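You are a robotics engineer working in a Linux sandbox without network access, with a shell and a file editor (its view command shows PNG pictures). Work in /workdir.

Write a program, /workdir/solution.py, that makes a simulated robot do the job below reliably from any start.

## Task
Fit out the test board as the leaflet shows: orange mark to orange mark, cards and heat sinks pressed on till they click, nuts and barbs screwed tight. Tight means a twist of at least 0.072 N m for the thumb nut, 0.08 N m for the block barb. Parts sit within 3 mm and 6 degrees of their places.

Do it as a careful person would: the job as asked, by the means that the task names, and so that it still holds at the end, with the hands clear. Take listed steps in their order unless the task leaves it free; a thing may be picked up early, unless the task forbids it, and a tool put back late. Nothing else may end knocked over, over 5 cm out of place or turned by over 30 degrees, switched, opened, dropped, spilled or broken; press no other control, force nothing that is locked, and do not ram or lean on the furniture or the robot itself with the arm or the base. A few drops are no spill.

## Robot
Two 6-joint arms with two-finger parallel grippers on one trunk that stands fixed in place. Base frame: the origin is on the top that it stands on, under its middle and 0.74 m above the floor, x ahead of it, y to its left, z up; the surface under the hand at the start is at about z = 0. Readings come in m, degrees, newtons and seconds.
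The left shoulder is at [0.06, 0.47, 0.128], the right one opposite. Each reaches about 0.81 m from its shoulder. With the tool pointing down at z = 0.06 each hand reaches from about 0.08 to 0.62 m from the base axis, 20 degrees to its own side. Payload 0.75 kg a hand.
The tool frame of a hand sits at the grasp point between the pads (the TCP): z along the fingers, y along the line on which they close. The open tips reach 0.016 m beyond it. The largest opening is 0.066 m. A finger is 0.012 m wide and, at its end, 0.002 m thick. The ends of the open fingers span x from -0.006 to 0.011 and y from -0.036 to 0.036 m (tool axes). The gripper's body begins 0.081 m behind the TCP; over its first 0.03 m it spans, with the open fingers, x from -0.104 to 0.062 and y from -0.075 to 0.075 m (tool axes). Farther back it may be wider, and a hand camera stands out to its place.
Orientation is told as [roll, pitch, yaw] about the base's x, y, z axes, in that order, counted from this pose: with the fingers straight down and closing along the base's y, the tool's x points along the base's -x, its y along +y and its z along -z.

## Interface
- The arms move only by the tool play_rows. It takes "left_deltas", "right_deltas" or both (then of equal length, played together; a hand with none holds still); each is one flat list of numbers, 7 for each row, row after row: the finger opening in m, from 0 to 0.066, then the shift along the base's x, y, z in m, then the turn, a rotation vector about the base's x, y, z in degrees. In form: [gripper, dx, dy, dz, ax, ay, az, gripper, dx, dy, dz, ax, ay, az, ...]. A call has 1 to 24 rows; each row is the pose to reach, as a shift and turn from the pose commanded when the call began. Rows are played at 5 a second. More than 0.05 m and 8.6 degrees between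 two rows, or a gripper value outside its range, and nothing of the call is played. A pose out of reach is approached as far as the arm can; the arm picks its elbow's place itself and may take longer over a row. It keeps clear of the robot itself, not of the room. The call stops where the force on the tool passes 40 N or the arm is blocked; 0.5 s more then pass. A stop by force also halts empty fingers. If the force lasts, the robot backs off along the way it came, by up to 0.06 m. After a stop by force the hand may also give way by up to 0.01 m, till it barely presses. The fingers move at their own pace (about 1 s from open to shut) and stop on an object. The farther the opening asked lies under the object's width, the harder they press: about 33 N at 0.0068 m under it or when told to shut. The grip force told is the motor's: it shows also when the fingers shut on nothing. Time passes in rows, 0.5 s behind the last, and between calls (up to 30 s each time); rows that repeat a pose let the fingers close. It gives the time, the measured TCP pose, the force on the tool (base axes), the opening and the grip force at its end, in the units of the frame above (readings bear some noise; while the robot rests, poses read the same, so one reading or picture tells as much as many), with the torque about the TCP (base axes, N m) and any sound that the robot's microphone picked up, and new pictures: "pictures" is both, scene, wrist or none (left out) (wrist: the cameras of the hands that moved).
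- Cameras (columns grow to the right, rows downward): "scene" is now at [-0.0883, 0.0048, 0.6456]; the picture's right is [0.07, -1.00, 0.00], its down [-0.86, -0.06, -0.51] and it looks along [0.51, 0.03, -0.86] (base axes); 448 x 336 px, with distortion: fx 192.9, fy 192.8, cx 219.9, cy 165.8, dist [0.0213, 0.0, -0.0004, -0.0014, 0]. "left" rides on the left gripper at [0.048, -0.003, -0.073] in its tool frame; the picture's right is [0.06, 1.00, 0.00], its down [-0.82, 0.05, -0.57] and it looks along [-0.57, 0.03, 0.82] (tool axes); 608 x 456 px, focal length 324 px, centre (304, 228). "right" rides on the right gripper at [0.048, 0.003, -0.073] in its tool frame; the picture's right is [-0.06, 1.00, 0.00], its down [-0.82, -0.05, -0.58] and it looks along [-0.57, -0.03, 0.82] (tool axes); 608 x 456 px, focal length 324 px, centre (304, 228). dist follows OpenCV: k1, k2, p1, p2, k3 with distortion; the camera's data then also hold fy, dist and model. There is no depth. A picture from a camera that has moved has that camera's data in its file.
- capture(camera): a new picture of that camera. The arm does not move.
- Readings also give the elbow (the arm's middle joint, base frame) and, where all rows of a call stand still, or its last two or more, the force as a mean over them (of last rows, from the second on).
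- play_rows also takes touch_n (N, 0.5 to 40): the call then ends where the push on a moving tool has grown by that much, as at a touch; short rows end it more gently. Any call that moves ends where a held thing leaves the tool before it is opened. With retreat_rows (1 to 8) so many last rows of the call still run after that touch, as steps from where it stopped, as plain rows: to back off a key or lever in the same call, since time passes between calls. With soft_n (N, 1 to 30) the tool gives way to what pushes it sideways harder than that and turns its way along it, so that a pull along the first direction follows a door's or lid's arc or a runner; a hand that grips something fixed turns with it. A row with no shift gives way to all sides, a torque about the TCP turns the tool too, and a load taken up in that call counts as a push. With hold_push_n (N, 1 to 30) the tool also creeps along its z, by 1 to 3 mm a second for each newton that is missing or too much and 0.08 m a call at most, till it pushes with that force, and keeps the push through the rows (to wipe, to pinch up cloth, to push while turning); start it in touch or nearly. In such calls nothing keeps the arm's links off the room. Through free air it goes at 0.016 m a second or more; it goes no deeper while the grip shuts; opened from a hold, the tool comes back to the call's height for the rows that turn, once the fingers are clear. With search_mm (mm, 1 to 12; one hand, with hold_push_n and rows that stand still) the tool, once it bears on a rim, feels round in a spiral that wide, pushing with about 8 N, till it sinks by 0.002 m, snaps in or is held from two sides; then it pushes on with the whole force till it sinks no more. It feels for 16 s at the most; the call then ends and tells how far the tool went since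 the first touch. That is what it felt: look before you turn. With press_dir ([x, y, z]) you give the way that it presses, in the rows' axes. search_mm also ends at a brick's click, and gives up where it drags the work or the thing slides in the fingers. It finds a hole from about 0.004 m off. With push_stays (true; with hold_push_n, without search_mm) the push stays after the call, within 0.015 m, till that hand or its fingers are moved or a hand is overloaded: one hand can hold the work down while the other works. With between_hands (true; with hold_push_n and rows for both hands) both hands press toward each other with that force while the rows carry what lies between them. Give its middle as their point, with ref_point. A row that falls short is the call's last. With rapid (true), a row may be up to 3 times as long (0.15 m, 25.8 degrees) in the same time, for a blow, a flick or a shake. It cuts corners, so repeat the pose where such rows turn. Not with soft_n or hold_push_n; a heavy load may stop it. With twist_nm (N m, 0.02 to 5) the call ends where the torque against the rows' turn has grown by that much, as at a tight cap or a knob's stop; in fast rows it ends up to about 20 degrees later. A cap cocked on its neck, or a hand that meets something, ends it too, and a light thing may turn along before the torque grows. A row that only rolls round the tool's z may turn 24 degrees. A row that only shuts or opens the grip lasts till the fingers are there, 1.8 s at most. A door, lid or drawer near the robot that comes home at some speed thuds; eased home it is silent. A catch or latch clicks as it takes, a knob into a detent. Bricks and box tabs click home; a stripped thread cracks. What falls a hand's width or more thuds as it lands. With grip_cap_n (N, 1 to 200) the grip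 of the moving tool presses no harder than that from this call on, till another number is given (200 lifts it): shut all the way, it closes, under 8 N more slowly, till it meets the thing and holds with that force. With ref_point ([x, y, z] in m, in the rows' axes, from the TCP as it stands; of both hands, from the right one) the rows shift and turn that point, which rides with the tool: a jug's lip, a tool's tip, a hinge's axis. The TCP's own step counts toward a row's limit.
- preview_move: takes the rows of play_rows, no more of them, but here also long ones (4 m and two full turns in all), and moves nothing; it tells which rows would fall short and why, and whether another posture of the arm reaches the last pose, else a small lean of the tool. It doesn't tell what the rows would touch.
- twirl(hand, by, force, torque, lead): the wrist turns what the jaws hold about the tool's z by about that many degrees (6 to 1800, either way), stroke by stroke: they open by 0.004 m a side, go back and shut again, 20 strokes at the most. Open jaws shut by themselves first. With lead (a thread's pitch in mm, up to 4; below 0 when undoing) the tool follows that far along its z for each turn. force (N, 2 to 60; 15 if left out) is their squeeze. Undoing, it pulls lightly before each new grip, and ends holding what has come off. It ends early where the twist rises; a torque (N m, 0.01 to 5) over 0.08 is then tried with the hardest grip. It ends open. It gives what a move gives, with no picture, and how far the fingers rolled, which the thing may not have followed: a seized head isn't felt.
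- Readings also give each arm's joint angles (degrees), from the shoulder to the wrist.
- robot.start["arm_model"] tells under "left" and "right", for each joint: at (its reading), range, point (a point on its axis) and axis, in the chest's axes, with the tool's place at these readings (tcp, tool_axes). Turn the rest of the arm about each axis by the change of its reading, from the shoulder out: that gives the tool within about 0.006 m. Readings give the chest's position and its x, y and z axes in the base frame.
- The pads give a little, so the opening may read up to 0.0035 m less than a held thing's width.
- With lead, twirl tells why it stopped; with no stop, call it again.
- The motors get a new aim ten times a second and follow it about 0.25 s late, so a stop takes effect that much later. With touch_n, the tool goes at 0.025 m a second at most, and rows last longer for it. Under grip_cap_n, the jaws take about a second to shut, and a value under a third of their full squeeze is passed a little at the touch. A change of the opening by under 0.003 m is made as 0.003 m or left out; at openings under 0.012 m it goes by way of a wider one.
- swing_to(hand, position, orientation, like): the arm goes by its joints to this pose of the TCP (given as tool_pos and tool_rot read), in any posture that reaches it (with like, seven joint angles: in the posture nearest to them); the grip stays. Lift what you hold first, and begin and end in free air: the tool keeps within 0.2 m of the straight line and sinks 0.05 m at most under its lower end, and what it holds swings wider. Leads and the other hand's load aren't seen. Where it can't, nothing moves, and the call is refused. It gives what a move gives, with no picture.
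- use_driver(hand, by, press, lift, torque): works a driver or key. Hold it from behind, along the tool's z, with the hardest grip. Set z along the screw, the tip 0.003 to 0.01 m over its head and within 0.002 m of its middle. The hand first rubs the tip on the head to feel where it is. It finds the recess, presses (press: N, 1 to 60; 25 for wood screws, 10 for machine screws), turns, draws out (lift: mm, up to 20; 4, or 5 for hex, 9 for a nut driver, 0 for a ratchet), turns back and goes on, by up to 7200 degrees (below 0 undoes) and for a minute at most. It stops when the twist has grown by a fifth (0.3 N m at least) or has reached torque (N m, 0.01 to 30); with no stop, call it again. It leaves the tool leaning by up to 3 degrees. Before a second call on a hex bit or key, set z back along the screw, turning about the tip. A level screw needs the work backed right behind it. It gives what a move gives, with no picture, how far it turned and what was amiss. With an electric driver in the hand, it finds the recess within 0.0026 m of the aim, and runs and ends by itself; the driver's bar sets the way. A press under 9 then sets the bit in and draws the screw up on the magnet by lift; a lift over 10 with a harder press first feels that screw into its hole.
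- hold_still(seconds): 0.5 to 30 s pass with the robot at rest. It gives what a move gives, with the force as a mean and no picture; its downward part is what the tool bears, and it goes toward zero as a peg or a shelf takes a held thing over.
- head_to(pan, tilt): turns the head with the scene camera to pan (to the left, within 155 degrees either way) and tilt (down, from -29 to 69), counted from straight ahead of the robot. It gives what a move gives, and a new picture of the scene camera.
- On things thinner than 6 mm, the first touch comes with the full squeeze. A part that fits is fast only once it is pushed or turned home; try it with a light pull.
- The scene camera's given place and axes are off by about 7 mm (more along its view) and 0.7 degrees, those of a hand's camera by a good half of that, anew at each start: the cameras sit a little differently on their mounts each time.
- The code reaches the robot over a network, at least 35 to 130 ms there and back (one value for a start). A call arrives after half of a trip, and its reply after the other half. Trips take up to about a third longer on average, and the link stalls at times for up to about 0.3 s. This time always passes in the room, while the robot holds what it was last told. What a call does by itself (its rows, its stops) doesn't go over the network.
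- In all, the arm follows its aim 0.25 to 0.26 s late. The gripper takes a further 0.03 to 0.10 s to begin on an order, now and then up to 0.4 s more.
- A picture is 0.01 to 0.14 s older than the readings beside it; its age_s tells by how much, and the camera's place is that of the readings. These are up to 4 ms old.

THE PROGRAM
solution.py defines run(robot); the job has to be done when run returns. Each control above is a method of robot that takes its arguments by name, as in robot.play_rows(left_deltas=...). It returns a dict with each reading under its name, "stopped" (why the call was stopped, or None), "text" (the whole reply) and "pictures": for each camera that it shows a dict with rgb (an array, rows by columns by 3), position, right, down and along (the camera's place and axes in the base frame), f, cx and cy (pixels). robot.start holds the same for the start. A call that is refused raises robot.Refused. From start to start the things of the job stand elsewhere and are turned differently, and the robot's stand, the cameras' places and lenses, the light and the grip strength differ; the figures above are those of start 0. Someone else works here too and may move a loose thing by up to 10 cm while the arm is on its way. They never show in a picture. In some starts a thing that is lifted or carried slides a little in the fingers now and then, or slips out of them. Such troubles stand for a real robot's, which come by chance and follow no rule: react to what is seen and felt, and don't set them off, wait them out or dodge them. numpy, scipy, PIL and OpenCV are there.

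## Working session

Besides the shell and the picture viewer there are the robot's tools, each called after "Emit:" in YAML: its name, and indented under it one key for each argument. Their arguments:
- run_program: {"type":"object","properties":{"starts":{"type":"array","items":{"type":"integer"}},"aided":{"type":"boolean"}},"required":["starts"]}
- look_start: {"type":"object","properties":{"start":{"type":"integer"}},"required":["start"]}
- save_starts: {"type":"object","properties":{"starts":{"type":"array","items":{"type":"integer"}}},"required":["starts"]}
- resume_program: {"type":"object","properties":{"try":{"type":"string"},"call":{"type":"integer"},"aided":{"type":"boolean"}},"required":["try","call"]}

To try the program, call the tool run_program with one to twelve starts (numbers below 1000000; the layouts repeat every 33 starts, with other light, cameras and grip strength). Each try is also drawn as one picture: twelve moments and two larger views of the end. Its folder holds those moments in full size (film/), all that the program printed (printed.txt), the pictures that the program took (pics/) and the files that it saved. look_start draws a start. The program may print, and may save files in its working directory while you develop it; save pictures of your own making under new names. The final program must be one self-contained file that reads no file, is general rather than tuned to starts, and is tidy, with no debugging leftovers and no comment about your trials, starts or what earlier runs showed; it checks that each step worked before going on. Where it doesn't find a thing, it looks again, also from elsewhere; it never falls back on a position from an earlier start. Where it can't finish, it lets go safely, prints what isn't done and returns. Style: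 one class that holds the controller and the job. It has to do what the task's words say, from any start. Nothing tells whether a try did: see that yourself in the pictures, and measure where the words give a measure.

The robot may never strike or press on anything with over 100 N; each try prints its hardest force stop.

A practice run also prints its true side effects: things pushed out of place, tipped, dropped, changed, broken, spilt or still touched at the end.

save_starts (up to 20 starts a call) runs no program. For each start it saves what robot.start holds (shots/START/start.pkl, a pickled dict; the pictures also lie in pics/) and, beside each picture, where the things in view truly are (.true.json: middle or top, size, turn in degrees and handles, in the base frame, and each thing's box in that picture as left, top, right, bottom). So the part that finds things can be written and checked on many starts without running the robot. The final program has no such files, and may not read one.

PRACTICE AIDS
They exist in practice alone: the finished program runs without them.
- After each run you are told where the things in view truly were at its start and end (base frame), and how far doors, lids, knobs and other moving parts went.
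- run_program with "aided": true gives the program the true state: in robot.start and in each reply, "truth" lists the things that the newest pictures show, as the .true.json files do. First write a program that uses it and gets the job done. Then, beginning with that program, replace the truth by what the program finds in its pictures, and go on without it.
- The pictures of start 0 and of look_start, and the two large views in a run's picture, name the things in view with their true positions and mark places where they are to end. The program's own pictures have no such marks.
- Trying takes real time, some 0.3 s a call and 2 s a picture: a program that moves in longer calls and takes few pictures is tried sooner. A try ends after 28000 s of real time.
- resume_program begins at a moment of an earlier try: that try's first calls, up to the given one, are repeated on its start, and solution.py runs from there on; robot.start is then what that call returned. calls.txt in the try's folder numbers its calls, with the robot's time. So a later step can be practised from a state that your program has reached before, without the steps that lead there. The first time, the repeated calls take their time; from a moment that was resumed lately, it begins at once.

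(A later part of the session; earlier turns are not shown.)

```bash
cd /workdir; cat src/85_fit.py
```

```text
    # -------------------------------------------------------------------------- fitting

    def height_over(self, arm, pose):
        return gap(self.held_pose(arm), pose)[2]

    def off_line(self, arm, pose):
        foot = frame(arm.load.kind.foot)
        return length(gap(self.held_pose(arm) @ foot, pose @ foot)[:2])

    def dip(self, arm, pose):
        """Brings the held part down on its first touch over the pose, the last of the way by the shoulder alone."""
        kind = arm.load.kind
        touch = joints_for(arm, nudged(raised(pose, kind.entry) @ invert(arm.grip), -arm.stray))
        down = -np.eye(6)[1] / jacobian(touch)[2, 1]
        leeway = np.r_[0.7, 0.7, 2, 1.2 * DEG, 1.2 * DEG, 0.6 / kind.radius if kind.folds else 10 * DEG]
        self.settle(arm, nudged(true_tool(arm, touch - 3 * down), arm.stray), arm.grip @ frame(kind.foot), leeway, 4)
        self.note('aimed', arm.load, gap(self.held_pose(arm), pose))
        if self.off_line(arm, pose) > 3.5:
            raise Setback(f'the {kind.name} does not get over its place')
        depth = self.height_over(arm, pose) - kind.entry + 5
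        self.bear(arm, arm.q + np.outer([0.3, 0.6, 0.85, 1, 1], depth * down))
        self.note('dipped', arm.load, gap(self.held_pose(arm), pose), arm.force)

    def bear(self, arm, rows):
        if not self.play(arm, rows, touches=True):
            raise Setback(self.halt)

    def feel(self, arm, pose, sunk):
        """Leads the held part's foot along a widening spiral by the wrist, bearing down lightly, till it has sunk."""
        kind, t = arm.load.kind, np.linspace(0, 1, 49)[1:]
        foot = (invert(shoulder_frame(arm)) @ self.held_pose(arm) @ frame(kind.foot))[:3, 3]
        slopes, rows = jacobian(arm.q + joint_errors(arm, arm.q), foot), np.tile(arm.q, (len(t), 1))
        spiral = (0.5 + 3 * t)[:, None] * np.c_[np.cos(12 * np.pi * t), np.sin(12 * np.pi * t), 0 * t]
        rows[:, 3:] += spiral @ np.linalg.inv(slopes[[0, 1, 5], 3:]).T
        rows[:, 1] -= 4 / slopes[2, 1]
        for stretch in np.split(rows, 4)[:kind.rounds]:
            if self.height_over(arm, pose) > sunk:
                self.bear(arm, stretch)
                self.note('  spiral', None, gap(self.held_pose(arm), pose), arm.force)

    def insert(self, arm, pose):
        """Lowers the held part onto its studs or into its slot or socket, till it is lodged there or has clicked."""
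        part, kind = arm.load, arm.load.kind
        witness = self.call_witness(arm) if len(kind.homes) or part.failures or arm.share < 0.25 else None
        depth = kind.entry - kind.lodged
        sunk = kind.lodged + max(0.3 * depth - 0.7, depth - 3.2, 1.1)
        self.check_grip(arm, witness)
        for attempt in range(6):
            if not self.is_free(arm, joints_for(arm, raised(pose, 2) @ invert(arm.grip))[None], ignored=part, alone=True)[0]:
                raise Setback(f'the {kind.name} has shifted in the fingers')
            self.slide(arm, raised(pose, kind.entry + 7) @ invert(arm.grip), speed=6, rest=2)
            self.check_grip(arm, witness)
            self.clicked = False
            self.dip(arm, frame(np.r_[self.random.normal(0, 0.25 * attempt, 2), 0]) @ pose)
            self.feel(arm, pose, sunk)
            height = self.height_over(arm, pose)
            if kind.lodged + 1 < height < sunk:
                self.slide(arm, frame(-np.r_[gap(self.held_pose(arm), pose)[:2] / 2, height - kind.lodged + 3]) @ self.tool(arm),
                           speed=3, rest=2, touches=True)
                self.note('lowered', arm.load, gap(self.held_pose(arm), pose), arm.force)
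            if self.clicked and kind.way == 'press':
                return
            if kind.folds and kind.entry > 4:
                self.check_grip(arm, witness)
            height = max(self.height_over(arm, pose), proud_of(kind, self.held_pose(arm), pose) - 0.025 * kind.radius)
            self.note('lodged', arm.load, height)
            bar = min(sunk + 0.5 * attempt, kind.lodged + np.clip(0.55 * depth, 1.5, 4)) + 3.5 * (not depth)
            if height < bar and self.off_line(arm, pose) < 3 + 0.02 * kind.radius:
                return
            self.lift_off(arm, pose)
            witness = witness or self.call_witness(arm)
            self.check_grip(arm, witness)
        raise Setback(f'the {kind.name} does not go in')

    def lift_off(self, arm, pose):
        self.slide(arm, raised(self.tool(arm), arm.load.kind.entry + 9 - self.height_over(arm, pose)), speed=4, rest=2)

    def bearing(self, arm, force):
        """The joints' aims at which the tool bears down on what it touches with about that force."""
        return arm.q - force * jacobian(arm.q)[2] / STIFFNESS

    def press(self, arm, limit):
        """Bears down harder and harder, till a click is heard or the force has reached the limit. Tells whether it clicked."""
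        lowest = self.tool(arm)[2, 3] - 11
        for force in np.arange(8, 70, 4):
            if self.clicked or arm.force[2] > limit or self.halt or self.tool(arm)[2, 3] < lowest:
                break
            self.play(arm, [self.bearing(arm, force)] * 2, touches=True)
            self.note('press', None, force, arm.force, self.tool(arm)[2, 3] - lowest - 11, self.clicked)
        self.relax(arm)
        return self.clicked

    def press_on_top(self, arm, part, axes):
        """Presses a lodged part home with the shut fingertips, with the tool's axes as given."""
        spot = carry(part.pose, np.array([np.r_[part.kind.foot[:2] / 2, part.kind.half[2]]]))[0]
        tool = frame(spot, axes) @ frame((-PAD_MIDDLE, 0, -TIP))
        self.set_fingers(arm, 0)
        self.travel(arm, joints_for(arm, raised(tool, 25)))
        self.slide(arm, raised(tool, 6), speed=8, rest=2)
        self.look(arm)
        self.settle(arm, raised(tool, 5), frame(TIP * Z), np.r_[0.7, 0.7, 2, [3 * DEG] * 3])
        self.slide(arm, raised(tool, -3), speed=3, rest=2, touches=True)
        self.press(arm, 25 if len(part.kind.homes) else 34)
        self.slide(arm, raised(self.tool(arm), STAND_OFF), speed=10, rest=2)

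    def roll(self, arm, goal, pace, push=0, **options):
        """Turns the last joint to the goal at that pace (degrees a row). Tells whether it got there."""
        rows = np.tile(self.bearing(arm, push), (int(abs(goal - arm.q[5]) / (pace * DEG)) + 1, 1))
        rows[:, 5] = np.linspace(arm.q[5], goal, len(rows) + 1)[1:]
        return self.play(arm, rows, touches=push > 0, **options)

    def regrip(self, arm, pose, squeeze):
        """Opens the fingers, rolls the hand back and shuts it again on a round part that stands at the pose.

        Tells whether it has got hold of it."""
        def centre(leeway):
            tool = facing(-Z, self.tool(arm)[:3, 1], (pose @ arm.grasp.tool)[:3, 3])
            self.note('regrip', arm.load, gap(self.tool(arm), tool))
            with contextlib.suppress(Setback):
                self.settle(arm, tool, frame(10 * Z), leeway * np.r_[1.3, 1.3, 1.6, 2 * DEG, 2 * DEG, 10 * DEG])

        self.play(arm, [arm.q], arm.grasp.width + 8)
        centre(1.5)
        self.roll(arm, -STROKE, 22)
        centre(1)
        self.shut(arm, squeeze)
        return self.holds(arm)

    def screw(self, arm, pose, height):
        """Screws the part down from that height, lightly and stroke by stroke, then firmly and slowly.

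        Tells whether it is tight."""
        kind, lowest = arm.load.kind, height - 1.5 * arm.load.kind.pitch
        self.shut(arm, 12)
        while height > -3.5 * kind.pitch and self.holds(arm):
            start = arm.q[5]
            free = self.roll(arm, STROKE, 22, 3 * (height > lowest), twist_nm=0.06)
            height -= kind.pitch * max(arm.q[5] - start, 1) / (2 * np.pi)
            self.note('stroke', arm.load, free, (arm.q[5] - start) / DEG, height, arm.torque, arm.force, arm.width, self.height_over(arm, pose))
            if not free and self.regrip(arm, raised(pose, max(height, 0)), 200):
                start = arm.q[5]  # dev
                free = self.roll(arm, arm.q[5] + 70 * DEG, 3, twist_nm=1.6 * kind.torque)
                self.note('tighten', arm.load, free, (arm.q[5] - start) / DEG, arm.torque, arm.force, arm.width)
                if not free and 'torque grew' in self.halt and self.holds(arm):
                    return True
            self.regrip(arm, raised(pose, max(height, 0)), 12)
        return False

    def screw_on(self, arm, part, grasp, pose, height):
        """Takes hold of a part that stands at that height over its seat, and screws it further. Tells whether it is tight."""
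        tool = raised(pose, height) @ grasp.tool
        self.set_fingers(arm, grasp.width + 8)
        self.travel(arm, joints_for(arm, backed(tool, STAND_OFF)), rest=2)
        self.look(arm)
        self.slide(arm, backed(tool, 0.8 * STAND_OFF), backed(tool, 4), tool, speed=8, rest=2)
        arm.load, arm.grasp, arm.grip = part, grasp, invert(grasp.tool)
        tight = self.regrip(arm, raised(pose, height), 12) and self.screw(arm, pose, height)
        self.let_go(arm)
        return tight

    def height_seen(self, arm, part, pose, expected):
        """How far new pictures show the part standing over the pose; None if they don't show it there.

        Of fits that are about as good, the one nearest to the expected height counts."""
        kind, part.pose = part.kind, raised(pose, expected)
        for _ in range(2):
            sights = self.sights_of(part, self.look_closely(part, [arm, self.other(arm)]))
            fits = [fit_edges(sights, raised(pose, height), doubt_of((1, 1, 2), 3 if kind.folds else 1))
                    for height in np.arange(0, min(kind.entry, 7) + 1, 2)]
            seen, _, share = max(fits, key=lambda fit: fit[2] - 0.012 * abs(gap(fit[0], part.pose)[2]))
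            part.pose = seen if share > 0.2 else part.pose
            self.note('verified', part, gap(seen, pose), share, 'proud', proud_of(kind, seen, pose))
            if share > 0.2 and length(gap(seen, pose)[:2]) < 2.5:
                return proud_of(kind, seen, pose)
        return None

    def lies_home(self, arm, part, pose):
        height = self.height_seen(arm, part, pose, 0)
        return height is not None and height < min(0.6 * part.kind.entry, 2.5)

    def lay_home(self, arm, pose):
        """Lets go of the lodged part. Tells whether the pictures show it home."""
        part = arm.load
        self.let_go(arm)
        return self.lies_home(arm, part, pose)

    def press_home(self, arm, pose):
        """Presses the lodged part on. Tells whether it has clicked.

        One that stands on edge in a slot is rather drawn out and tried anew than pressed by its top, which tilts it."""
        part, axes = arm.load, self.tool(arm)[:3, :3]
        if not self.press(arm, 26) and len(part.kind.homes) and part.failures < 5:
            self.lift_off(arm, pose)
            return False
        self.let_go(arm)
        for _ in range(3):
            if self.clicked or self.height_seen(arm, part, pose, part.kind.lodged) is None:
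                break
            self.press_on_top(arm, part, axes)
        part.pose = pose if self.clicked else part.pose
        return self.clicked

    def see_tight(self, arm, part, grasp, pose, tight):
        """Screws a part that the hand has let go of further, till it is tight and does not stand proud. Tells whether it is."""
        for tries_left in range(3, -1, -1):
            height = self.height_seen(arm, part, pose, 0 if tight else part.kind.lodged)
            if height is None or not tries_left or tight and height < 2:
                return tight
            tight = self.screw_on(arm, part, grasp, pose, max(height, 0))

    def screw_home(self, arm, pose):
        """Screws the lodged part on. Tells whether it is tight."""
        part, grasp = arm.load, arm.grasp
        tight = self.screw(arm, pose, part.kind.lodged)
        self.let_go(arm)
        return self.see_tight(arm, part, grasp, pose, tight)

    def fit(self, arm, seat, pose):
        """Fits the held part at that seat, and notes it as seated once the click, the twist or the pictures say so."""
        part, kind, self.sought = arm.load, arm.load.kind, pose @ invert(arm.grip)
        self.travel(arm, joints_for(arm, raised(self.sought, kind.entry + 25)), rest=2)
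        self.insert(arm, pose)
        if not {'lay': self.lay_home, 'press': self.press_home, 'screw': self.screw_home}[kind.way](arm, pose):
            raise Setback(f'the {kind.name} is not home')
        part.seat = seat

    def fit_in_place(self, part):
        """Finishes with a part that has been left standing on a seat, if it is laid or screwed there. Tells whether it did."""
        kind, seat = part.kind, self.perch(part.kind, part.pose)
        if seat is None or kind.way == 'press':
            return False
        poses = kind.seats[seat] @ spins_of(kind)
        costs = np.where(kind.fits, self.grasp_costs(part, raised(poses, 1), kind.entry + 25), np.inf)
        side, spin, number = np.unravel_index(np.argmin(costs), costs.shape)
        self.note('perched', part, seat, costs.min())
        if kind.way == 'lay':
            done = self.lies_home(self.arms[side], part, poses[np.argmin(length(gap(part.pose, poses)[:, 3:]))])
        else:
            done = np.isfinite(costs.min()) and self.see_tight(self.arms[side], part, kind.grasps[number], poses[spin], False)
        part.seat = seat if done else None
        return done

    def stands_true(self, part):
        """Whether new pictures show a part that has been fitted on edge upright and home in its slot. Looks twice if not."""
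        kind, seat = part.kind, part.kind.seats[part.seat]
        for _ in range(2):
            sights = self.sights_of(part, self.look_closely(part, self.nearest_arms(seat[:3, 3])))
            fits = [fit_edges(sights, pose, doubt_of(0.5, 1 + 3 * np.abs(seat[:3, :3] @ kind.long))) for pose in stances(kind, seat)]
            seen, _, share = max(fits, key=lambda fit: fit[2] - 0.005 * length(gap(fit[0], seat)[:3]))
            self.note('inspected', part, gap(seen, seat), share, proud_of(kind, seen, seat))
            if not sights or share > 0.2 and length(gap(seen, seat)[3:]) < 4.5 * DEG and proud_of(kind, seen, seat) < 2.7:
                return True
        part.pose = seen
        return False

    # -------------------------------------------------------------------------- the order of work

    def start_up(self):
        """Finds the board, the arms' errors, the leaflet and the parts."""
        self.find_board()
        views = []
        for arm in self.nearest_arms(np.zeros(2)):
            self.furnish(75, 30)
            views += self.calibrate(arm)
        views = [self.place_view(view) for view in views]
        self.find_leaflet(views)
        self.take_stock(views, TABLE, True)

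    def advance(self, part, aside=False):
        """Takes a part to its seat, or to a stop on the table. Tells whether there was a way to take it.

        A part that has twice failed to go in from one grip is gripped anew first."""
        anew = self.holder(part) is not None and part.failures % 2 == 0
        if not self.holder(part):
            self.look_before_taking(part, aside)
            if not aside and self.fit_in_place(part):
                return True
        plan = self.plan(part, anew, aside) if self.holder(part) else self.pick_up(part, aside)
        for step in range(5 if plan else 0):
            if self.holder(part):
                self.move_on(self.holder(part), plan, not (aside or anew and step == 0))
        return plan is not None

    def on_board(self, part):
        points = carry(part.pose, part.kind.outline)
        return touching(points * (1, 1, 0) + 10 * Z, -2, [(PCB, UPRIGHT)]).any()

    def next_part(self, kind):
        """The part to deal with next: one in hand, one in trouble, one that lies on the board, or the handiest."""
        def rank(part):
            ease = self.choose_grasp(part, self.plan(part, False))[0] if part.kind is kind else 0
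            return not self.holder(part), part.failures % 4 == 0, not self.on_board(part), ease

        return min((part for part in self.loose_parts()
                    if part.kind is kind or self.holder(part) or self.on_board(part) and part.failures < 3),
                   key=rank, default=None)

    def make_room(self, part):
        """Sets the nearest loose neighbour of a part aside; failing that, pushes the part itself into the open."""
        own = cKDTree(carry(part.pose, part.kind.outline))
        gaps = [(own.query(carry(other.pose, other.kind.outline))[0].min(), other)
                for other in self.loose_parts() if other is not part and not at_home(other.kind, other.pose[None])[0]]
        for distance, other in sorted(gaps, key=lambda entry: entry[0]):
            if distance < 70 and self.advance(other, True):
                return
        self.shove(part)

    def recover(self, arm):
        """After a setback: notes a part that has been lost, and gets the hand clear of what is around it."""
        self.relax(arm)
        if arm.load is not None:
            self.make_do(arm)
        if arm.load is not None and not self.holds(arm):
            part, pose, arm.load = arm.load, self.held_pose(arm), None
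            part.pose = dropped(part.kind, pose[None], self.ground(part))[0]
        if not self.is_free(arm, arm.q[None], 2, alone=arm.load is not None)[0]:
            tool = self.tool(arm)
            goal = backed(tool, STAND_OFF) if arm.load is None else raised(tool, 30)
            self.follow(arm, self.straight_way(arm, tool, goal), 8, rest=2)

    def goes_through(self, step, *arguments):
        """Does a step. If that ends in a setback, recovers and looks where a lost part has got to. Tells whether it didn't."""
        self.sought = None
        try:
            step(*arguments)
            return True
        except FAULTS as fault:
            self.report(f'Setback: {fault}.')
            traceback.print_exc(file=sys.stdout) if not isinstance(fault, Setback) else 0  # dev
        self.mishaps += [self.sought] * (self.sought is not None)
        loads = [arm.load for arm in self.arms if arm.load is not None]
        for arm in self.arms:
            with contextlib.suppress(*FAULTS):
                self.recover(arm)
        for part in loads:
            if not self.holder(part):
                with contextlib.suppress(*FAULTS):
                    self.find_again(part, self.nearest_arms(part.pose[:3, 3]))
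        return False

    def deal_with(self, part, kind):
        """Takes a part of that kind onward and any other out of the way, or makes room for doing so."""
        if not self.advance(part, part.kind is not kind):
            self.make_room(part)

    def restock(self, needed):
        """Searches for parts that have gone missing since the last search, and for one of the needed kind if none is at hand."""
        at_hand = any(part.kind is needed for part in self.loose_parts())
        for kind in KINDS * (len(self.free_arms()) == 2):
            if self.missing(kind) > self.written_off.get(kind.name, 0) * (at_hand or kind is not needed):
                self.goes_through(self.search, kind)
            self.written_off[kind.name] = self.missing(kind)

    def add(self, kind):
        """Fits one more part of that kind."""
        wanted, self.mishaps = len(self.free_seats(kind)) - 1, []
        for _ in range(16):
            self.restock(kind)
            part = self.next_part(kind)
            if part is None:
                raise Setback(f'a {kind.name} is not to be found')
            part.failures += not self.goes_through(self.deal_with, part, kind)
            if len(self.free_seats(kind)) == wanted:
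                return
        raise Setback(f'the {kind.name} does not get fitted')

    def complete(self, kinds):
        """Fits all parts of those kinds in their order. Then looks at those on edge, and fits anew any that stands askew."""
        for inspections_left in (3, 2, 1, 0):
            for kind in kinds:
                while self.free_seats(kind):
                    self.add(kind)
                    self.report(f'Fitted: {kind.name}.')
            on_edge = [part for part in self.parts if part.seat is not None and len(part.kind.homes) and inspections_left]
            askew = [part for part in on_edge if not self.stands_true(part)]
            for part in askew:
                self.report(f'Askew: {part.kind.name}.')
                part.seat = None
            if not askew:
                return

    def stand_down(self):
        """Puts down what the hands still hold, and takes them clear of the board."""
        for arm in self.arms * 3:
            if arm.load is not None:
                self.goes_through(self.advance, arm.load, True)
        for arm in self.arms:
            self.goes_through(self.park, arm)

    def run(self):
        try:
            self.start_up()
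            self.complete(KINDS[:-1])
            self.complete(KINDS)
        except FAULTS as fault:
            left = ', '.join(f'{len(self.free_seats(kind))} x {kind.name}' for kind in KINDS if self.free_seats(kind))
            self.report(f'Stopped: {fault}. Not done: {left}.')
        if self.fixed is not None:
            self.stand_down()


def run(robot):
    Job(robot).run()
```

```bash
cd /workdir; cat src/70_find.py src/80_handle.py
```

```text
    # -------------------------------------------------------------------------- finding the parts

    def find_leaflet(self, views):
        def score(poses, fine):
            return likeness(LEAFLET, poses, views, fine)[0]

        seeds = grid(np.arange(300, 345, 5), np.arange(-80, 105, 5), np.radians([-4, -2, 0, 2, 4]))
        poses = frame(seeds * (1, 1, 0)) @ about(Z, seeds[:, 2])
        poses, values = climb(score, poses[np.argsort(-score(poses, 0))[:8]], (3, 3, 0, 0, 0, DEG), self.random)
        if values[0] > 0.2:
            self.leaflet = poses[0]

    def ground(self, ignored=None):
        """The height map of what a part can lie on."""
        heights = np.zeros(MAP_SHAPE, np.int16)
        for model, T in self.furniture() + self.resting(ignored):
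            heap(heights, model, T)
        return heights

    def candidates(self, kind, views, poses, count, known=(), sharp=False):
        """The best fits to the pictures that grow out of the poses and the known ones, best first."""
        def score(poses, fine):
            edges, tints = likeness(kind.model, poses, views, fine or sharp)
            return edges + 0.5 * tints + 0.25 * at_home(kind, poses)

        poses = poses[poses[:, 2, 3] < 70]
        poses = np.vstack([distinct(kind, poses, score(poses, 0), count), np.reshape(known, (-1, 4, 4))])
        if not len(poses):
            return []
        sway = min(8 / kind.radius, 0.25)
        poses = climb(score, poses, (2.5, 2.5, 1.5, sway / 2, sway / 2, sway), self.random, 4)[0]
        poses = np.vstack([poses[:count], poses[0] @ kind.twins])
        poses, values = climb(score, poses, (1.5, 1.5, 1.5, sway / 2, sway / 2, sway / 2), self.random, 5)
        poses = right_way_up(kind, poses)
        return [Record(kind=kind, pose=pose, score=value, seat=None, failures=0) for pose, value in zip(poses, values)]

    def noted(self, kind, ignored=None):
        return sum(part.kind is kind and part is not ignored for part in self.parts)

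    def missing(self, kind):
        return max(len(kind.seats) - self.noted(kind), 0)

    def loose_parts(self):
        return [part for part in self.parts if part.seat is None]

    def unexplained(self, views, bare_board=True, ignored=None):
        """Copies of the views with all that is known masked. bare_board: nothing loose is expected on the board."""
        fixtures, others = self.furniture()[:2], self.furniture()[2:]
        bodies = self.resting(ignored) + [(PCB, UPRIGHT)] * bare_board
        return [masked(masked(view, others, rim=8), bodies, fixtures) for view in views]

    def is_new(self, part, blanks):
        """Whether a candidate is neither a known part nor one of the blanks, which have proved to be none."""
        taken = [T[:3, 3] for _, T in self.resting()] + [place for kind, place in blanks if kind is part.kind]
        return not (touching(carry(part.pose, part.kind.outline), -1.5, self.resting()).any()
                    or (length(np.reshape(taken, (-1, 3)) - part.pose[:3, 3]) < 11).any())

    def identify(self, views, region, bare_board):
        """Adds the missing parts that the pictures show in the region. Gives the candidates that need a closer look."""
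        ground, views, doubtful = self.ground(), self.unexplained(views, bare_board), []
        for kind in filter(self.missing, LARGE_KINDS):
            poses = dropped(kind, poses_on_edges(kind, views, region), ground, True)
            for part in self.candidates(kind, views, poses, 8 + len(kind.homes), kind.homes):
                if part.score > 0.4 and self.missing(kind) and self.is_new(part, self.blanks):
                    if part.score < 0.68:
                        doubtful.append(part)
                        break
                    self.parts.append(part)
                    views = [masked(view, [(kind.model, part.pose)]) for view in views]
        if doubtful or not any(map(self.missing, SMALL_KINDS)):
            return doubtful
        views, found = [masked(view, [(RACK, UPRIGHT)] * bare_board) for view in views], []
        for place, strength in list(zip(*knots_in(views, region)))[:10 + 2 * sum(map(self.missing, SMALL_KINDS))]:
            near = [view for view in views if unhidden(view, np.r_[place, 10][None], ())[0]]
            rivals = [part for kind in SMALL_KINDS for part in self.candidates(
                kind, near, dropped(kind, poses_around(kind, place, 0.75 * kind.radius), ground), 3)[:1]]
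            if len(rivals) > 1:
                second, best = sorted(rivals, key=lambda part: part.score)[-2:]
                sure = best.score > max(0.68, second.score + 0.06) and strength > 0.68
                found.append((best.score + strength + 0.3 * bool(self.missing(best.kind)), sure, best))
        for _, sure, part in sorted(found, key=lambda entry: -entry[0]):
            if self.is_new(part, self.blanks):
                (self.parts if sure and self.missing(part.kind) else doubtful).append(part)
        return doubtful[:2 * sum(map(self.missing, SMALL_KINDS))]

    def look_closely(self, part, arms, near=None):
        """Two pictures of a part from near by and from different sides, by the first of the arms that gets them."""
        spot, views, heights = part.pose[:3, 3], [], self.heights(part)[0]
        for arm in arms:
            q = self.camera_at(arm, spot, 0.6, np.array([125, 175]) + part.kind.radius, 900, 150)
            q = q[within_range(arm, q, 2 * DEG) & self.is_free(arm, q, 3, 66, alone=True)]
            rays = (true_tool(arm, q) @ mount_frame(arm))[:, :3, 3] - spot
            line = spot + rays * np.linspace(0.08, 0.9, 30)[:, None, None]
            costs = (np.abs(q - (arm.q if near is None else near)).max(1) + 2 * (1 - unit(rays)[:, 2]) + length(rays) / 100
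                     + 0.5 * np.minimum((line[..., 2] < height_at(heights, line)).sum(0), 6))
            for _ in range(min(len(q), 5)):
                best = np.argmin(costs)
                views += filter(None, [self.visit(arm, q[best])])
                if len(views) > 1:
                    return views
                costs += 8 * np.maximum(0.6 - length(unit(rays) - unit(rays[best])), 0)
        return views

    def nearest_arms(self, place):
        return sorted(self.free_arms(), key=lambda arm: length(arm.shoulder[:2, 3] - place[:2]))

    def bodies_near(self, kind, pose, ignored=None):
        return [(model, T) for model, T in self.resting(ignored)
                if length(T[:3, 3] - pose[:3, 3]) < 60 + kind.radius + length(model.corners).max()]

    def sights_of(self, part, views):
        """The part in each picture, with all that may hide it."""
        bodies = self.bodies_near(part.kind, part.pose, part) + self.furniture()[:2]
        return [(part.kind.model, view, view.blockers + bodies) for view in views]

    def perch(self, kind, pose):
        """The free seat on which a part at that pose stands the right way round, or None."""
        for seat in self.free_seats(kind):
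            steps = gap(pose, kind.seats[seat] @ spins_of(kind))
            if length(steps[0, :2]) < 3 and -3 < steps[0, 2] < kind.entry + 1 and length(steps[:, 3:]).min() < 14 * DEG:
                return seat
        return None

    def best_fit(self, part, kind, views, rest):
        """The exact pose at which a part of that kind, near the part's noted place, best suits close pictures."""
        place, ground = part.pose[:2, 3], self.ground(part)
        sights, fits = [(kind.model, *sight[1:]) for sight in self.sights_of(part, views)], []
        flat, loose = doubt_of((2, 2, 0.5), (0.15, 0.15, 8)), doubt_of(2, 200 / kind.radius)

        def attempt(start, doubt, reaches=(6, 3, 2, 2)):
            seen, _, share = fit_edges(sights, start, doubt, reaches=reaches)
            edges, tints = likeness(kind.model, seen[None], rest, 1)
            pose, home = dropped(kind, seen[None], ground)[0], at_home(kind, seen[None])[0]
            adrift = abs(np.clip(pose[2, 3] - seen[2, 3], -6, 4 if kind is MEMORY else 20))
            value = share + 0.5 * edges[0] + 0.25 * (tints[0] + home) + 0.04 * (doubt is flat)
            value -= 0.03 * max(adrift - 2, 0) * (not home and self.perch(kind, seen) is None)
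            if kind is SPRING:
                value += 0.4 * likeness(COILS, seen[None], rest, 1)[0][0] - 0.02
            if kind is MEMORY:
                value += 0.12 * (mark_evidence(sights, seen) - 1)
            fits.append(Record(kind=kind, seen=seen, pose=pose if doubt is flat and adrift < 2 else seen, share=share,
                               doubt=doubt, value=value))

        def both_ways(pose):
            free, straight = levelled(kind, pose)
            attempt(dropped(kind, straight[None], ground)[0], flat)
            under = height_at(ground, carry(free, grid(*np.linspace(-1.1, 1.1, 25) * kind.half[:, None])))
            if np.ptp(under) > 2 and not at_home(kind, free[None])[0]:
                attempt(free, loose)

        def best():
            return max(fits, key=lambda fit: fit.value, default=Record(kind=kind, seen=part.pose, value=0, share=0))

        poses = poses_on_edges(kind, rest, place + [[-24], [24]], 6000) if kind.folds else poses_around(kind, place, 18)
        homes = kind.homes[length(kind.homes[:, :2, 3] - place) < 15]
        poses = dropped(kind, poses, ground, kind.folds > 0)
        found = self.candidates(kind, rest, poses, 8, [part.pose, *homes], not kind.folds)
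        for option in found:
            if option.score > found[0].score - 0.15:
                both_ways(option.pose)
        if not kind.folds:
            edges, tints = likeness(kind.model, poses, rest, 2)
            for pose in distinct(kind, poses, edges + 0.25 * tints, 8, 8):
                both_ways(pose)
        for home in homes:
            attempt(home, flat)
        seats = kind.seats[self.free_seats(kind)]
        for seat in seats[length(seats[:, :2, 3] - place) < 20]:
            for pose in stances(kind, seat):
                attempt(pose, doubt_of((1, 1, 2), 3))
                if kind.folds == 1:
                    attempt(pose @ frame(kind.foot) @ HALF_TURN @ frame(-kind.foot), loose)
        if kind is MEMORY and fits and not at_home(kind, best().seen[None])[0]:
            twins, doubt = best().seen @ kind.twins, best().doubt
            for twin in (twins[:, None] @ frame(grid((0, -4, 4), [0], (0, -3.5, 3.5, -7, 7)))).reshape(-1, 4, 4):
                attempt(twin, doubt)
        for steps in ((2.5, 5, 9), (1.5, 2.7, 4)) * bool(fits):
            doubt, start = best().doubt, best().seen
            start = dropped(kind, start[None], ground)[0] if doubt is flat else start
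            for way in start[:3, np.argsort(np.abs(start[2, :3]))[:2]].T:
                for step in (*steps, *np.negative(steps)):
                    attempt(frame(step * way) @ start, doubt, (3, 2, 2))
        return best()

    def locate(self, part, views):
        """Notes a part's exact pose, and for a small one its kind, from close pictures. Tells whether it is there."""
        rest = self.unexplained(views, False, part)
        fits = [self.best_fit(part, kind, views, rest) for kind in rivals_of(part.kind)]
        best = max(fits, key=lambda fit: fit.value + 0.1 * (self.noted(fit.kind, part) < len(fit.kind.seats)))
        part.fits = fits  # dev
        trusted = not part.failures and any(part is known for known in self.parts)
        bar = 0.7 + 0.15 * at_home(best.kind, best.seen[None])[0] - max(0.13 * (best.kind is BARB), 0.07 * trusted)
        if best.share < 0.17 or best.value < bar:
            return False
        part.pose, part.seen = right_way_up(best.kind, np.array([best.pose, best.seen]))
        part.kind, part.share = best.kind, best.share
        return True

    def examine(self, part, arms, near=None):
        """Takes new pictures of a part and locates it in them. Tells whether it is still there."""
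        return self.locate(part, self.look_closely(part, arms, near))

    def find_again(self, part, arms, near=None):
        """Locates a noted part anew. One that is not there any more is struck off."""
        kind, place = part.kind, part.pose[:3, 3]
        if not self.examine(part, arms, near):
            self.note('not found', part)
            self.parts, self.missed_at = [other for other in self.parts if other is not part], place
            raise Setback(f'the {kind.name} is not where it was')
        if part.kind is not kind:
            raise Setback(f'that is a {part.kind.name}, not a {kind.name}')

    def take_stock(self, views, region, bare_board):
        """Looks over the region, and closer where in doubt, till no part is missing or no candidate is left."""
        for attempt in range(6):
            self.furnish(75 if self.missing(LARGE_KINDS[0]) else 32)
            if attempt == 0:
                self.survey(views, region, 2)
            if self.leaflet is None:
                self.find_leaflet(views)
            doubtful = self.identify(views, region, bare_board)
            self.furnish(75 if self.missing(LARGE_KINDS[0]) else 32)
            for part in doubtful:
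                place, rivals = part.pose[:3, 3], rivals_of(part.kind)
                if any(map(self.missing, rivals)) and self.is_new(part, self.blanks):
                    real = self.examine(part, self.nearest_arms(place)) and self.is_new(part, [])
                    self.note('doubtful', part, real)
                    self.parts += [part] * real
                    self.blanks += [(kind, place) for kind in rivals if not real]
            if not (doubtful and any(map(self.missing, KINDS))):
                break
        self.furnish()

    def search(self, kind):
        """Looks for a missing part: around the place where one has just been missed, at its seats, then all over the table.

        Where too many of one kind are noted, one of them has been mistaken, so they are looked for anew as well."""
        self.parts = [part for part in self.parts if part.seat is not None or self.noted(part.kind) <= len(part.kind.seats)]
        places, self.missed_at = [self.missed_at] * (self.missed_at is not None), None
        stages = [(np.clip(place[:2] + [[-135], [135]], *TABLE), False) for place in places] + [(TABLE, True), (TABLE, False)]
        for stages_left, (region, bare_board) in enumerate(stages, 1 - len(stages)):
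            self.blanks *= bool(stages_left)
            for arm in self.arms:
                self.park(arm)
            self.take_stock([], region, bare_board)
            for seat in self.free_seats(kind) * (stages_left == -2 or not stages_left):
                part = Record(kind=kind, pose=raised(kind.seats[seat], kind.lodged), seat=None, failures=0)
                if self.missing(kind) and self.examine(part, self.nearest_arms(part.pose[:3, 3])) and self.is_new(part, []):
                    self.parts.append(part)
            if not self.missing(kind):
                return

    # -------------------------------------------------------------------------- taking and putting down
< truncated lines 255-300 >
...p(invert(self.tool(arm)) @ tool, UPRIGHT) * (1, 0, 1, 0, 1, 0)
        self.note('settled', part, gap(tool, self.tool(arm)))
        self.shut(arm, kind.squeeze)
        arm.load, arm.grasp, arm.grip, arm.share = part, grasp, nudged(UPRIGHT, miss) @ invert(grasp.tool), 0
        self.note('closed', part, arm.width - grasp.width, arm.squeeze)
        if grasp.start is not grasp.tool:
            self.make_do(arm)
        if not self.holds(arm):
            arm.load = None
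            self.set_fingers(arm, opening)
            raise Setback(f'the fingers missed the {kind.name}')
        if giver.load is part:
            self.let_go(giver)
        else:
            self.slide(arm, raised(self.tool(arm), LIFT), speed=8, rest=2)
        self.check_grip(arm)

    def call_witness(self, arm):
        """Has the other hand's camera look at the part that the arm holds from the side. Gives that arm if it got there."""
        other, kind, pose, now = self.other(arm), arm.load.kind, self.held_pose(arm), arm.q
        if other.load is not None or not kind.folds:
            return None
        q = self.camera_at(other, pose[:3, 3], 1.6, np.array([130, 210]) + 0.7 * kind.radius, 2000, 130)
        for arm.q in joints_for(arm, np.array([raised(self.tool(arm), height) for height in (-35, 0, 25)])):
            q = q[within_range(other, q, 2 * DEG) & self.is_free(other, q, 4, 66)]
        arm.q, eyes = now, (true_tool(other, q) @ mount_frame(other))[:, :3, 3]
        hidden = sum(hidden_by(model, (invert(T) @ pose)[:3, 3], carry(invert(T), eyes)) for model, T in self.bodies(arm)[2:])
        rays, side = eyes - pose[:3, 3], pose[:3, np.argmin(kind.half)] if len(kind.homes) else self.tool(arm)[:3, 1]
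        costs = hidden + length(rays) / 400 + 0.1 * np.abs(q - other.q).max(1) - np.abs(unit(rays) @ side)
        return next((other for goal in q[np.argsort(costs)[:4]] if self.reaches(other, goal)), None)

    def check_grip(self, arm, witness=None):
        """Finds where the part lies in the hand, from the hand's own picture and that of a witness."""
        own, beside = self.look(arm), witness and self.look(witness)
        if not self.holds(arm):
            raise Setback(f'the {arm.load.kind.name} has slipped out')
        grip, share, flipped = self.grip_in(arm, own, beside)
        self.note('grip', arm.load, gap(grip, arm.grip), share, gap(grip, invert(arm.grasp.tool)), bool(beside))
        if flipped:
            arm.grip, arm.grasp = arm.grip @ HALF_TURN, Record(**{**vars(arm.grasp), 'tool': HALF_TURN @ arm.grasp.tool})
            raise Setback(f'the {arm.load.kind.name} lies the other way round in the hand')
        arm.grip, arm.share = grip, share

    def grip_in(self, arm, own, beside):
        """The held part's frame in the tool's, how well the pictures bear it out, and whether it lies end for end.

        It may have slid or swung between the pads; from a grip that serves for fitting it hardly rolls out of their plane."""
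        kind, back, pose, nominal = arm.load.kind, invert(own.tool), own.tool @ arm.grip, invert(arm.grasp.tool)
        views = [Record(rgb=view.rgb, f=view.f, centre=view.centre, pose=back @ view.pose,
                        blockers=[(model, back @ T) for model, T in view.blockers]) for view in (own, beside) if view]
        views[0].blockers[:2] = hand_bodies(UPRIGHT, arm.grasp.width)[:2]
        for view in views[1:]:
            view.blockers += [(model, back @ T) for model, T in self.bodies_near(kind, pose)
                              if (T[:3, 3] - pose[:3, 3]) @ (beside.pose[:3, 3] - pose[:3, 3]) > 0]
        sights = [(kind.model, view, view.blockers + [(BOARD, back)]) for view in views]
        flat = np.array([0, 1, 0, 1, 0, 1]) * (arm.grasp.fits and kind.folds > 0)

        def score(poses, fine):
            edges, tints = likeness(kind.model, poses, views, fine)
            return edges + 0.5 * tints

        def fitted(start, doubt):
            grip, _, share = fit_edges(sights, start, doubt)
            askew = np.maximum(np.abs(gap(grip, nominal)) / np.r_[1.2, 1.2, 1.2, 2.5 * DEG, 2.5 * DEG, 1.5 * DEG] - 1, 0) @ flat
            return Record(grip=grip, share=share, askew=askew, value=share + score(grip[None], 1)[0] - 0.06 * askew)

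        def in_plane(start):
            fit = fitted(start, loose)
            if fit.askew and beside:
                straight = nudged(start, -flat * gap(start, nominal))
                return max(fit, fitted(straight, doubt_of((1.5, 0.03, 1.5), (0.05, 3, 0.05))), key=lambda fit: fit.value)
            return fit

        down, roll = -back[:3, 2] * (1, 0, 1), 18 * bool(beside and not arm.grasp.fits)
        ray = views[0].pose[:3, 3] - arm.grip[:3, 3]
        loose = doubt_of(1.5, 3) if beside else doubt_along(ray, 0.1 if arm.share else 0.25, 0.7, (1, 2, 1))
        best = in_plane(arm.grip)
        if arm.share and not beside and length(gap(best.grip, arm.grip)[:3]) > 0.7:
            best = fitted(arm.grip, doubt_along(down, 2, 0.2, (1, 2, 1)))
            if max(gap(best.grip, grip)[:3] @ down for grip in (arm.grip, nominal)) < -0.8:
                best = fitted(arm.grip, doubt_of(0.1, 0.5))
        if beside or not len(kind.homes):
            spread = np.r_[np.array([1, 0.3, 1]) * (2.5 if beside else 0.7), np.radians([1 + roll, 9, 1 + roll / 4])]
            draws, pads = self.random.normal(size=(6000 + 2000 * roll, 7)), frame((PAD_MIDDLE, 0, TIP - 5))
            steps = draws[:, :6] * spread + (1.5 + 3 * draws[:, 6:]) * np.r_[down, 0, 0, 0]
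            poses = nudged(pads, steps) @ invert(pads) @ nudged(arm.grip, -flat * gap(arm.grip, nominal))
            poses = climb(score, poses[np.argsort(-score(poses, 0))[:10]], 0.3 * spread, self.random)[0]
            slid = frame(np.outer((2, 4, 6), down)) @ arm.grip
            moved = max(map(in_plane, [*poses[:5], *slid]), key=lambda fit: fit.value)
            along = moved.grip @ frame(np.outer((-10, -5, 5, 10), kind.long))
            moved = max([moved, *map(in_plane, along[:4 * bool(beside and len(kind.homes))])], key=lambda fit: fit.value)
            self.note('  other', None, gap(moved.grip, best.grip), moved.value, best.value, moved.share, best.share)
            if moved.value > best.value + 0.04 and moved.share > (0.9 * best.share if beside else 1.15 * best.share + 0.04):
                best = moved
        return best.grip, best.share, bool(beside) and kind.folds == 1 and mark_evidence(sights, best.grip) < -0.7

    def let_go(self, arm):
        """Opens the fingers and draws the hand back."""
        self.relax(arm)
        part, tool = arm.load, self.tool(arm)
        opening = self.opening_at(arm, tool, arm.grasp.width, part)
        part.pose, arm.load = self.held_pose(arm), None
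        self.set_fingers(arm, opening)
        self.relax(arm)
        self.slide(arm, backed(tool, STAND_OFF), speed=10, rest=2)

    def put_down(self, arm, pose):
        part, self.sought = arm.load, pose @ invert(arm.grip)
        self.travel(arm, joints_for(arm, raised(self.sought, LIFT)), rest=2)
        self.check_grip(arm)
        tool = pose @ invert(arm.grip)
        self.slide(arm, raised(tool, 15), raised(tool, 4), speed=12, rest=2)
        self.slide(arm, raised(tool, -2.5), speed=3, rest=2, touches=True)
        self.note('put', part, gap(self.held_pose(arm), pose))
        self.let_go(arm)
        part.pose = pose

    def can_pass(self, arm, pose, grasp):
        """Whether the other hand can take the held part at that pose with that grasp, and this one draw back then."""
        part, taker, now, clear = arm.load, self.other(arm), arm.q, True
        given, taken = pose @ invert(arm.grip), pose @ grasp.tool
        for arm.q in joints_for(arm, np.array([backed(given, STAND_OFF), given])):
            clear &= self.is_free(taker, joints_for(taker, np.array([taken, backed(taken, STAND_OFF)])), 0,
                                  grasp.width + PLAY[1], part).all()
        arm.q = now
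        return clear

    def hand_over(self, arm, places, costs):
        """Takes the part to the best meeting place (costs: places x the other hand's grasps) that suits both hands.

        The other hand takes it over there, unless it has shifted too far on the way."""
        part = arm.load
        for place, number in np.transpose(np.unravel_index(np.argsort(costs, None)[:200], costs.shape)):
            grasp = part.kind.grasps[number]
            if np.isfinite(costs[place, number]) and self.can_pass(arm, places[place], grasp):
                self.travel(arm, joints_for(arm, places[place] @ invert(arm.grip)), rest=2)
                for _ in range(3):
                    self.check_grip(arm, self.call_witness(arm))
                    if arm.share > 0.3:
                        break
                part.pose = part.seen = self.held_pose(arm)
                part.share = 0.4
                if self.can_pass(arm, part.pose, grasp):
                    self.take(self.other(arm), part, grasp)
                return
        raise Setback(f'the hands cannot pass the {part.kind.name}')

    def move_on(self, arm, plan, direct):
        """Takes the held part to its seat if direct and if the grip allows that, else to the best stop on the way."""
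        part, kind, width = arm.load, arm.load.kind, arm.grasp.width
        seats, to_tool = self.free_seats(kind), invert(arm.grip)
        poses = kind.seats[seats, None] @ spins_of(kind)
        costs = self.reach_costs(arm, raised(poses, 1) @ to_tool, width, part, kind.entry + 25)
        if kind.way == 'screw':
            costs += np.abs(joints_for(arm, poses @ to_tool)[..., 5] + 0.9 * STROKE)
        if direct and arm.grasp.fits:
            if np.isfinite(costs).any():
                seat, spin = np.unravel_index(np.argmin(costs), costs.shape)
                return self.fit(arm, seats[seat], poses[seat, spin])
            meant = raised(poses, 1) @ arm.grasp.tool
            self.mishaps += list(meant[np.isfinite(self.reach_costs(arm, meant, width, part, kind.entry + 25))][:2])
        plan = plan if len(plan.table) else self.plan(part, True)
        cost, pose = self.table_stops(arm, part, arm.grip, width, plan)
        in_air = self.air_stops(arm, part, arm.grip, width, plan)
        if in_air.min() < cost:
            return self.hand_over(arm, plan.air, in_air)
        if pose is None:
            places = self.table_places(part, frame(axes=(DOWN @ arm.grip)[None, :3, :3]))
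            pose = self.table_stops(arm, part, arm.grip, width, Record(table=places, from_table=np.zeros(len(places))))[1]
        if pose is None:
            raise Setback(f'there is no place for the {kind.name}')
        return self.put_down(arm, pose)

    def pushes(self, arm, part, shift):
        """The cost and the frame at which the shut fingertips best begin to move a resting part by the shift.

        They push it from behind where there is room, and else drag it by its top."""
        way, draw, count = unit(shift), self.random.uniform, 15000
        points = carry(part.pose, part.kind.outline)
        low, middle, high = points[:, 2].min(), part.pose[:3, 3], points[:, 2].max()
        tips = middle + way * draw(((points - middle) @ way).min() - 10, 0.3 * part.kind.radius, (count, 1))
        tips[:, 2] = draw(low + 5, high + 3, count)
        leans = self.random.normal(size=(count, 2)) * draw(0.3, 1, (count, 1))
        tools = facing(np.c_[leans, -np.ones(count)], about(Z, draw(0, 7, count))[:, :3, 1], tips) @ frame((-PAD_MIDDLE, 0, -TIP))
        tools, model = tools[within_range(arm, joints_for(arm, tools))][:2500], [(part.kind.model, part.pose)]
        fingers = carry(tools, hand_points(0)[0][hand_points(0)[1] < 2])
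        meets = touching(fingers + 7 * way, 0, model) | touching(fingers - 2.5 * Z, 0, model)
        tools = tools[~touching(fingers, 0.8, model).any(1) & meets.any(1)]
        tips = tools[:, :3, 3] + TIP * tools[:, :3, 2]
        costs = (tips[:, 2] - low) / (high - low) + tools[:, 2, 2] + (tips[:, 2] > high) * length((tips - middle)[:, :2]) / 30
        for share in np.linspace(0, 1, 4)[:4 * len(tools)]:
            costs += self.reach_costs(arm, frame(share * (shift + 4 * way) - 3 * Z) @ tools, -PLAY[0], part, LIFT)
        return (costs.min(), tools[np.argmin(costs)]) if len(tools) else (np.inf, None)

    def shove(self, part):
        """Pushes a part that no grasp gets at to a place where one does."""
        kind, ground, options = part.kind, self.ground(part), []
        shifts = about(Z, np.arange(24) * np.pi / 12)[:, None, :3, 0] * np.arange(8, 161, 8)[:, None]
        poses = dropped(kind, (frame(shifts) @ part.pose).reshape(-1, 4, 4), ground).reshape(24, -1, 4, 4)
        clear = np.logical_and.accumulate(poses[..., 2, 3] < part.pose[2, 3] + 1.5, 1) & (length(shifts) > 10)
        shifts, poses = shifts[clear], poses[clear]
        gains = self.grasp_costs(part, poses, LIFT).min((0, 2)) + length(shifts) / 60 if len(poses) else []
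        for k in np.argsort(gains)[:min(np.isfinite(gains).sum(), 60)][::3]:
            for arm in self.free_arms():
                cost, tool = self.pushes(arm, part, shifts[k])
                options.append((cost + gains[k], arm, tool, k))
        cost, arm, tool, k = min(options, key=lambda option: option[0], default=[np.inf] * 4)
        self.note('shove', part, cost, len(poses), np.isfinite(gains).sum())
        if not np.isfinite(cost):
            raise Setback(f'no grasp gets the {kind.name} fitted')
        self.sought = tool
        self.set_fingers(arm, 0)
        self.travel(arm, joints_for(arm, backed(tool, STAND_OFF)), rest=2)
        self.look(arm)
        self.slide(arm, backed(tool, 0.8 * STAND_OFF), backed(tool, 4), tool, speed=6, rest=2)
        self.settle(arm, tool, frame(TIP * Z), np.r_[1.1, 1.1, 1.1, [3 * DEG] * 3])
        self.slide(arm, raised(tool, -4), frame(shifts[k] + 4 * unit(shifts[k]) - 4 * Z) @ tool, speed=3, rest=2, touches=True)
        part.pose = poses[k]
        self.slide(arm, backed(self.tool(arm), STAND_OFF), speed=8, rest=2)

    def look_before_taking(self, part, aside):
        """Locates a resting part anew, if it can be with the hand that is likely to take it and from where that will be."""
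        cost, arm, grasp, _ = self.best_grasp(part, aside)
        if np.isfinite(cost):
            self.find_again(part, [arm, self.other(arm)], joints_for(arm, part.pose @ grasp.start))
        else:
            self.find_again(part, self.nearest_arms(part.pose[:3, 3]))

    def pick_up(self, part, aside):
        """Takes a resting part in the way that gets it fitted best. Gives the plan for that, or None if there is no way."""
        cost, arm, grasp, plan = self.best_grasp(part, aside)
        self.note('examined', part, part.share, gap(part.seen, part.pose), cost, arm.name)
        if not np.isfinite(cost):
            return None
        self.take(arm, part, grasp)
        return plan
```

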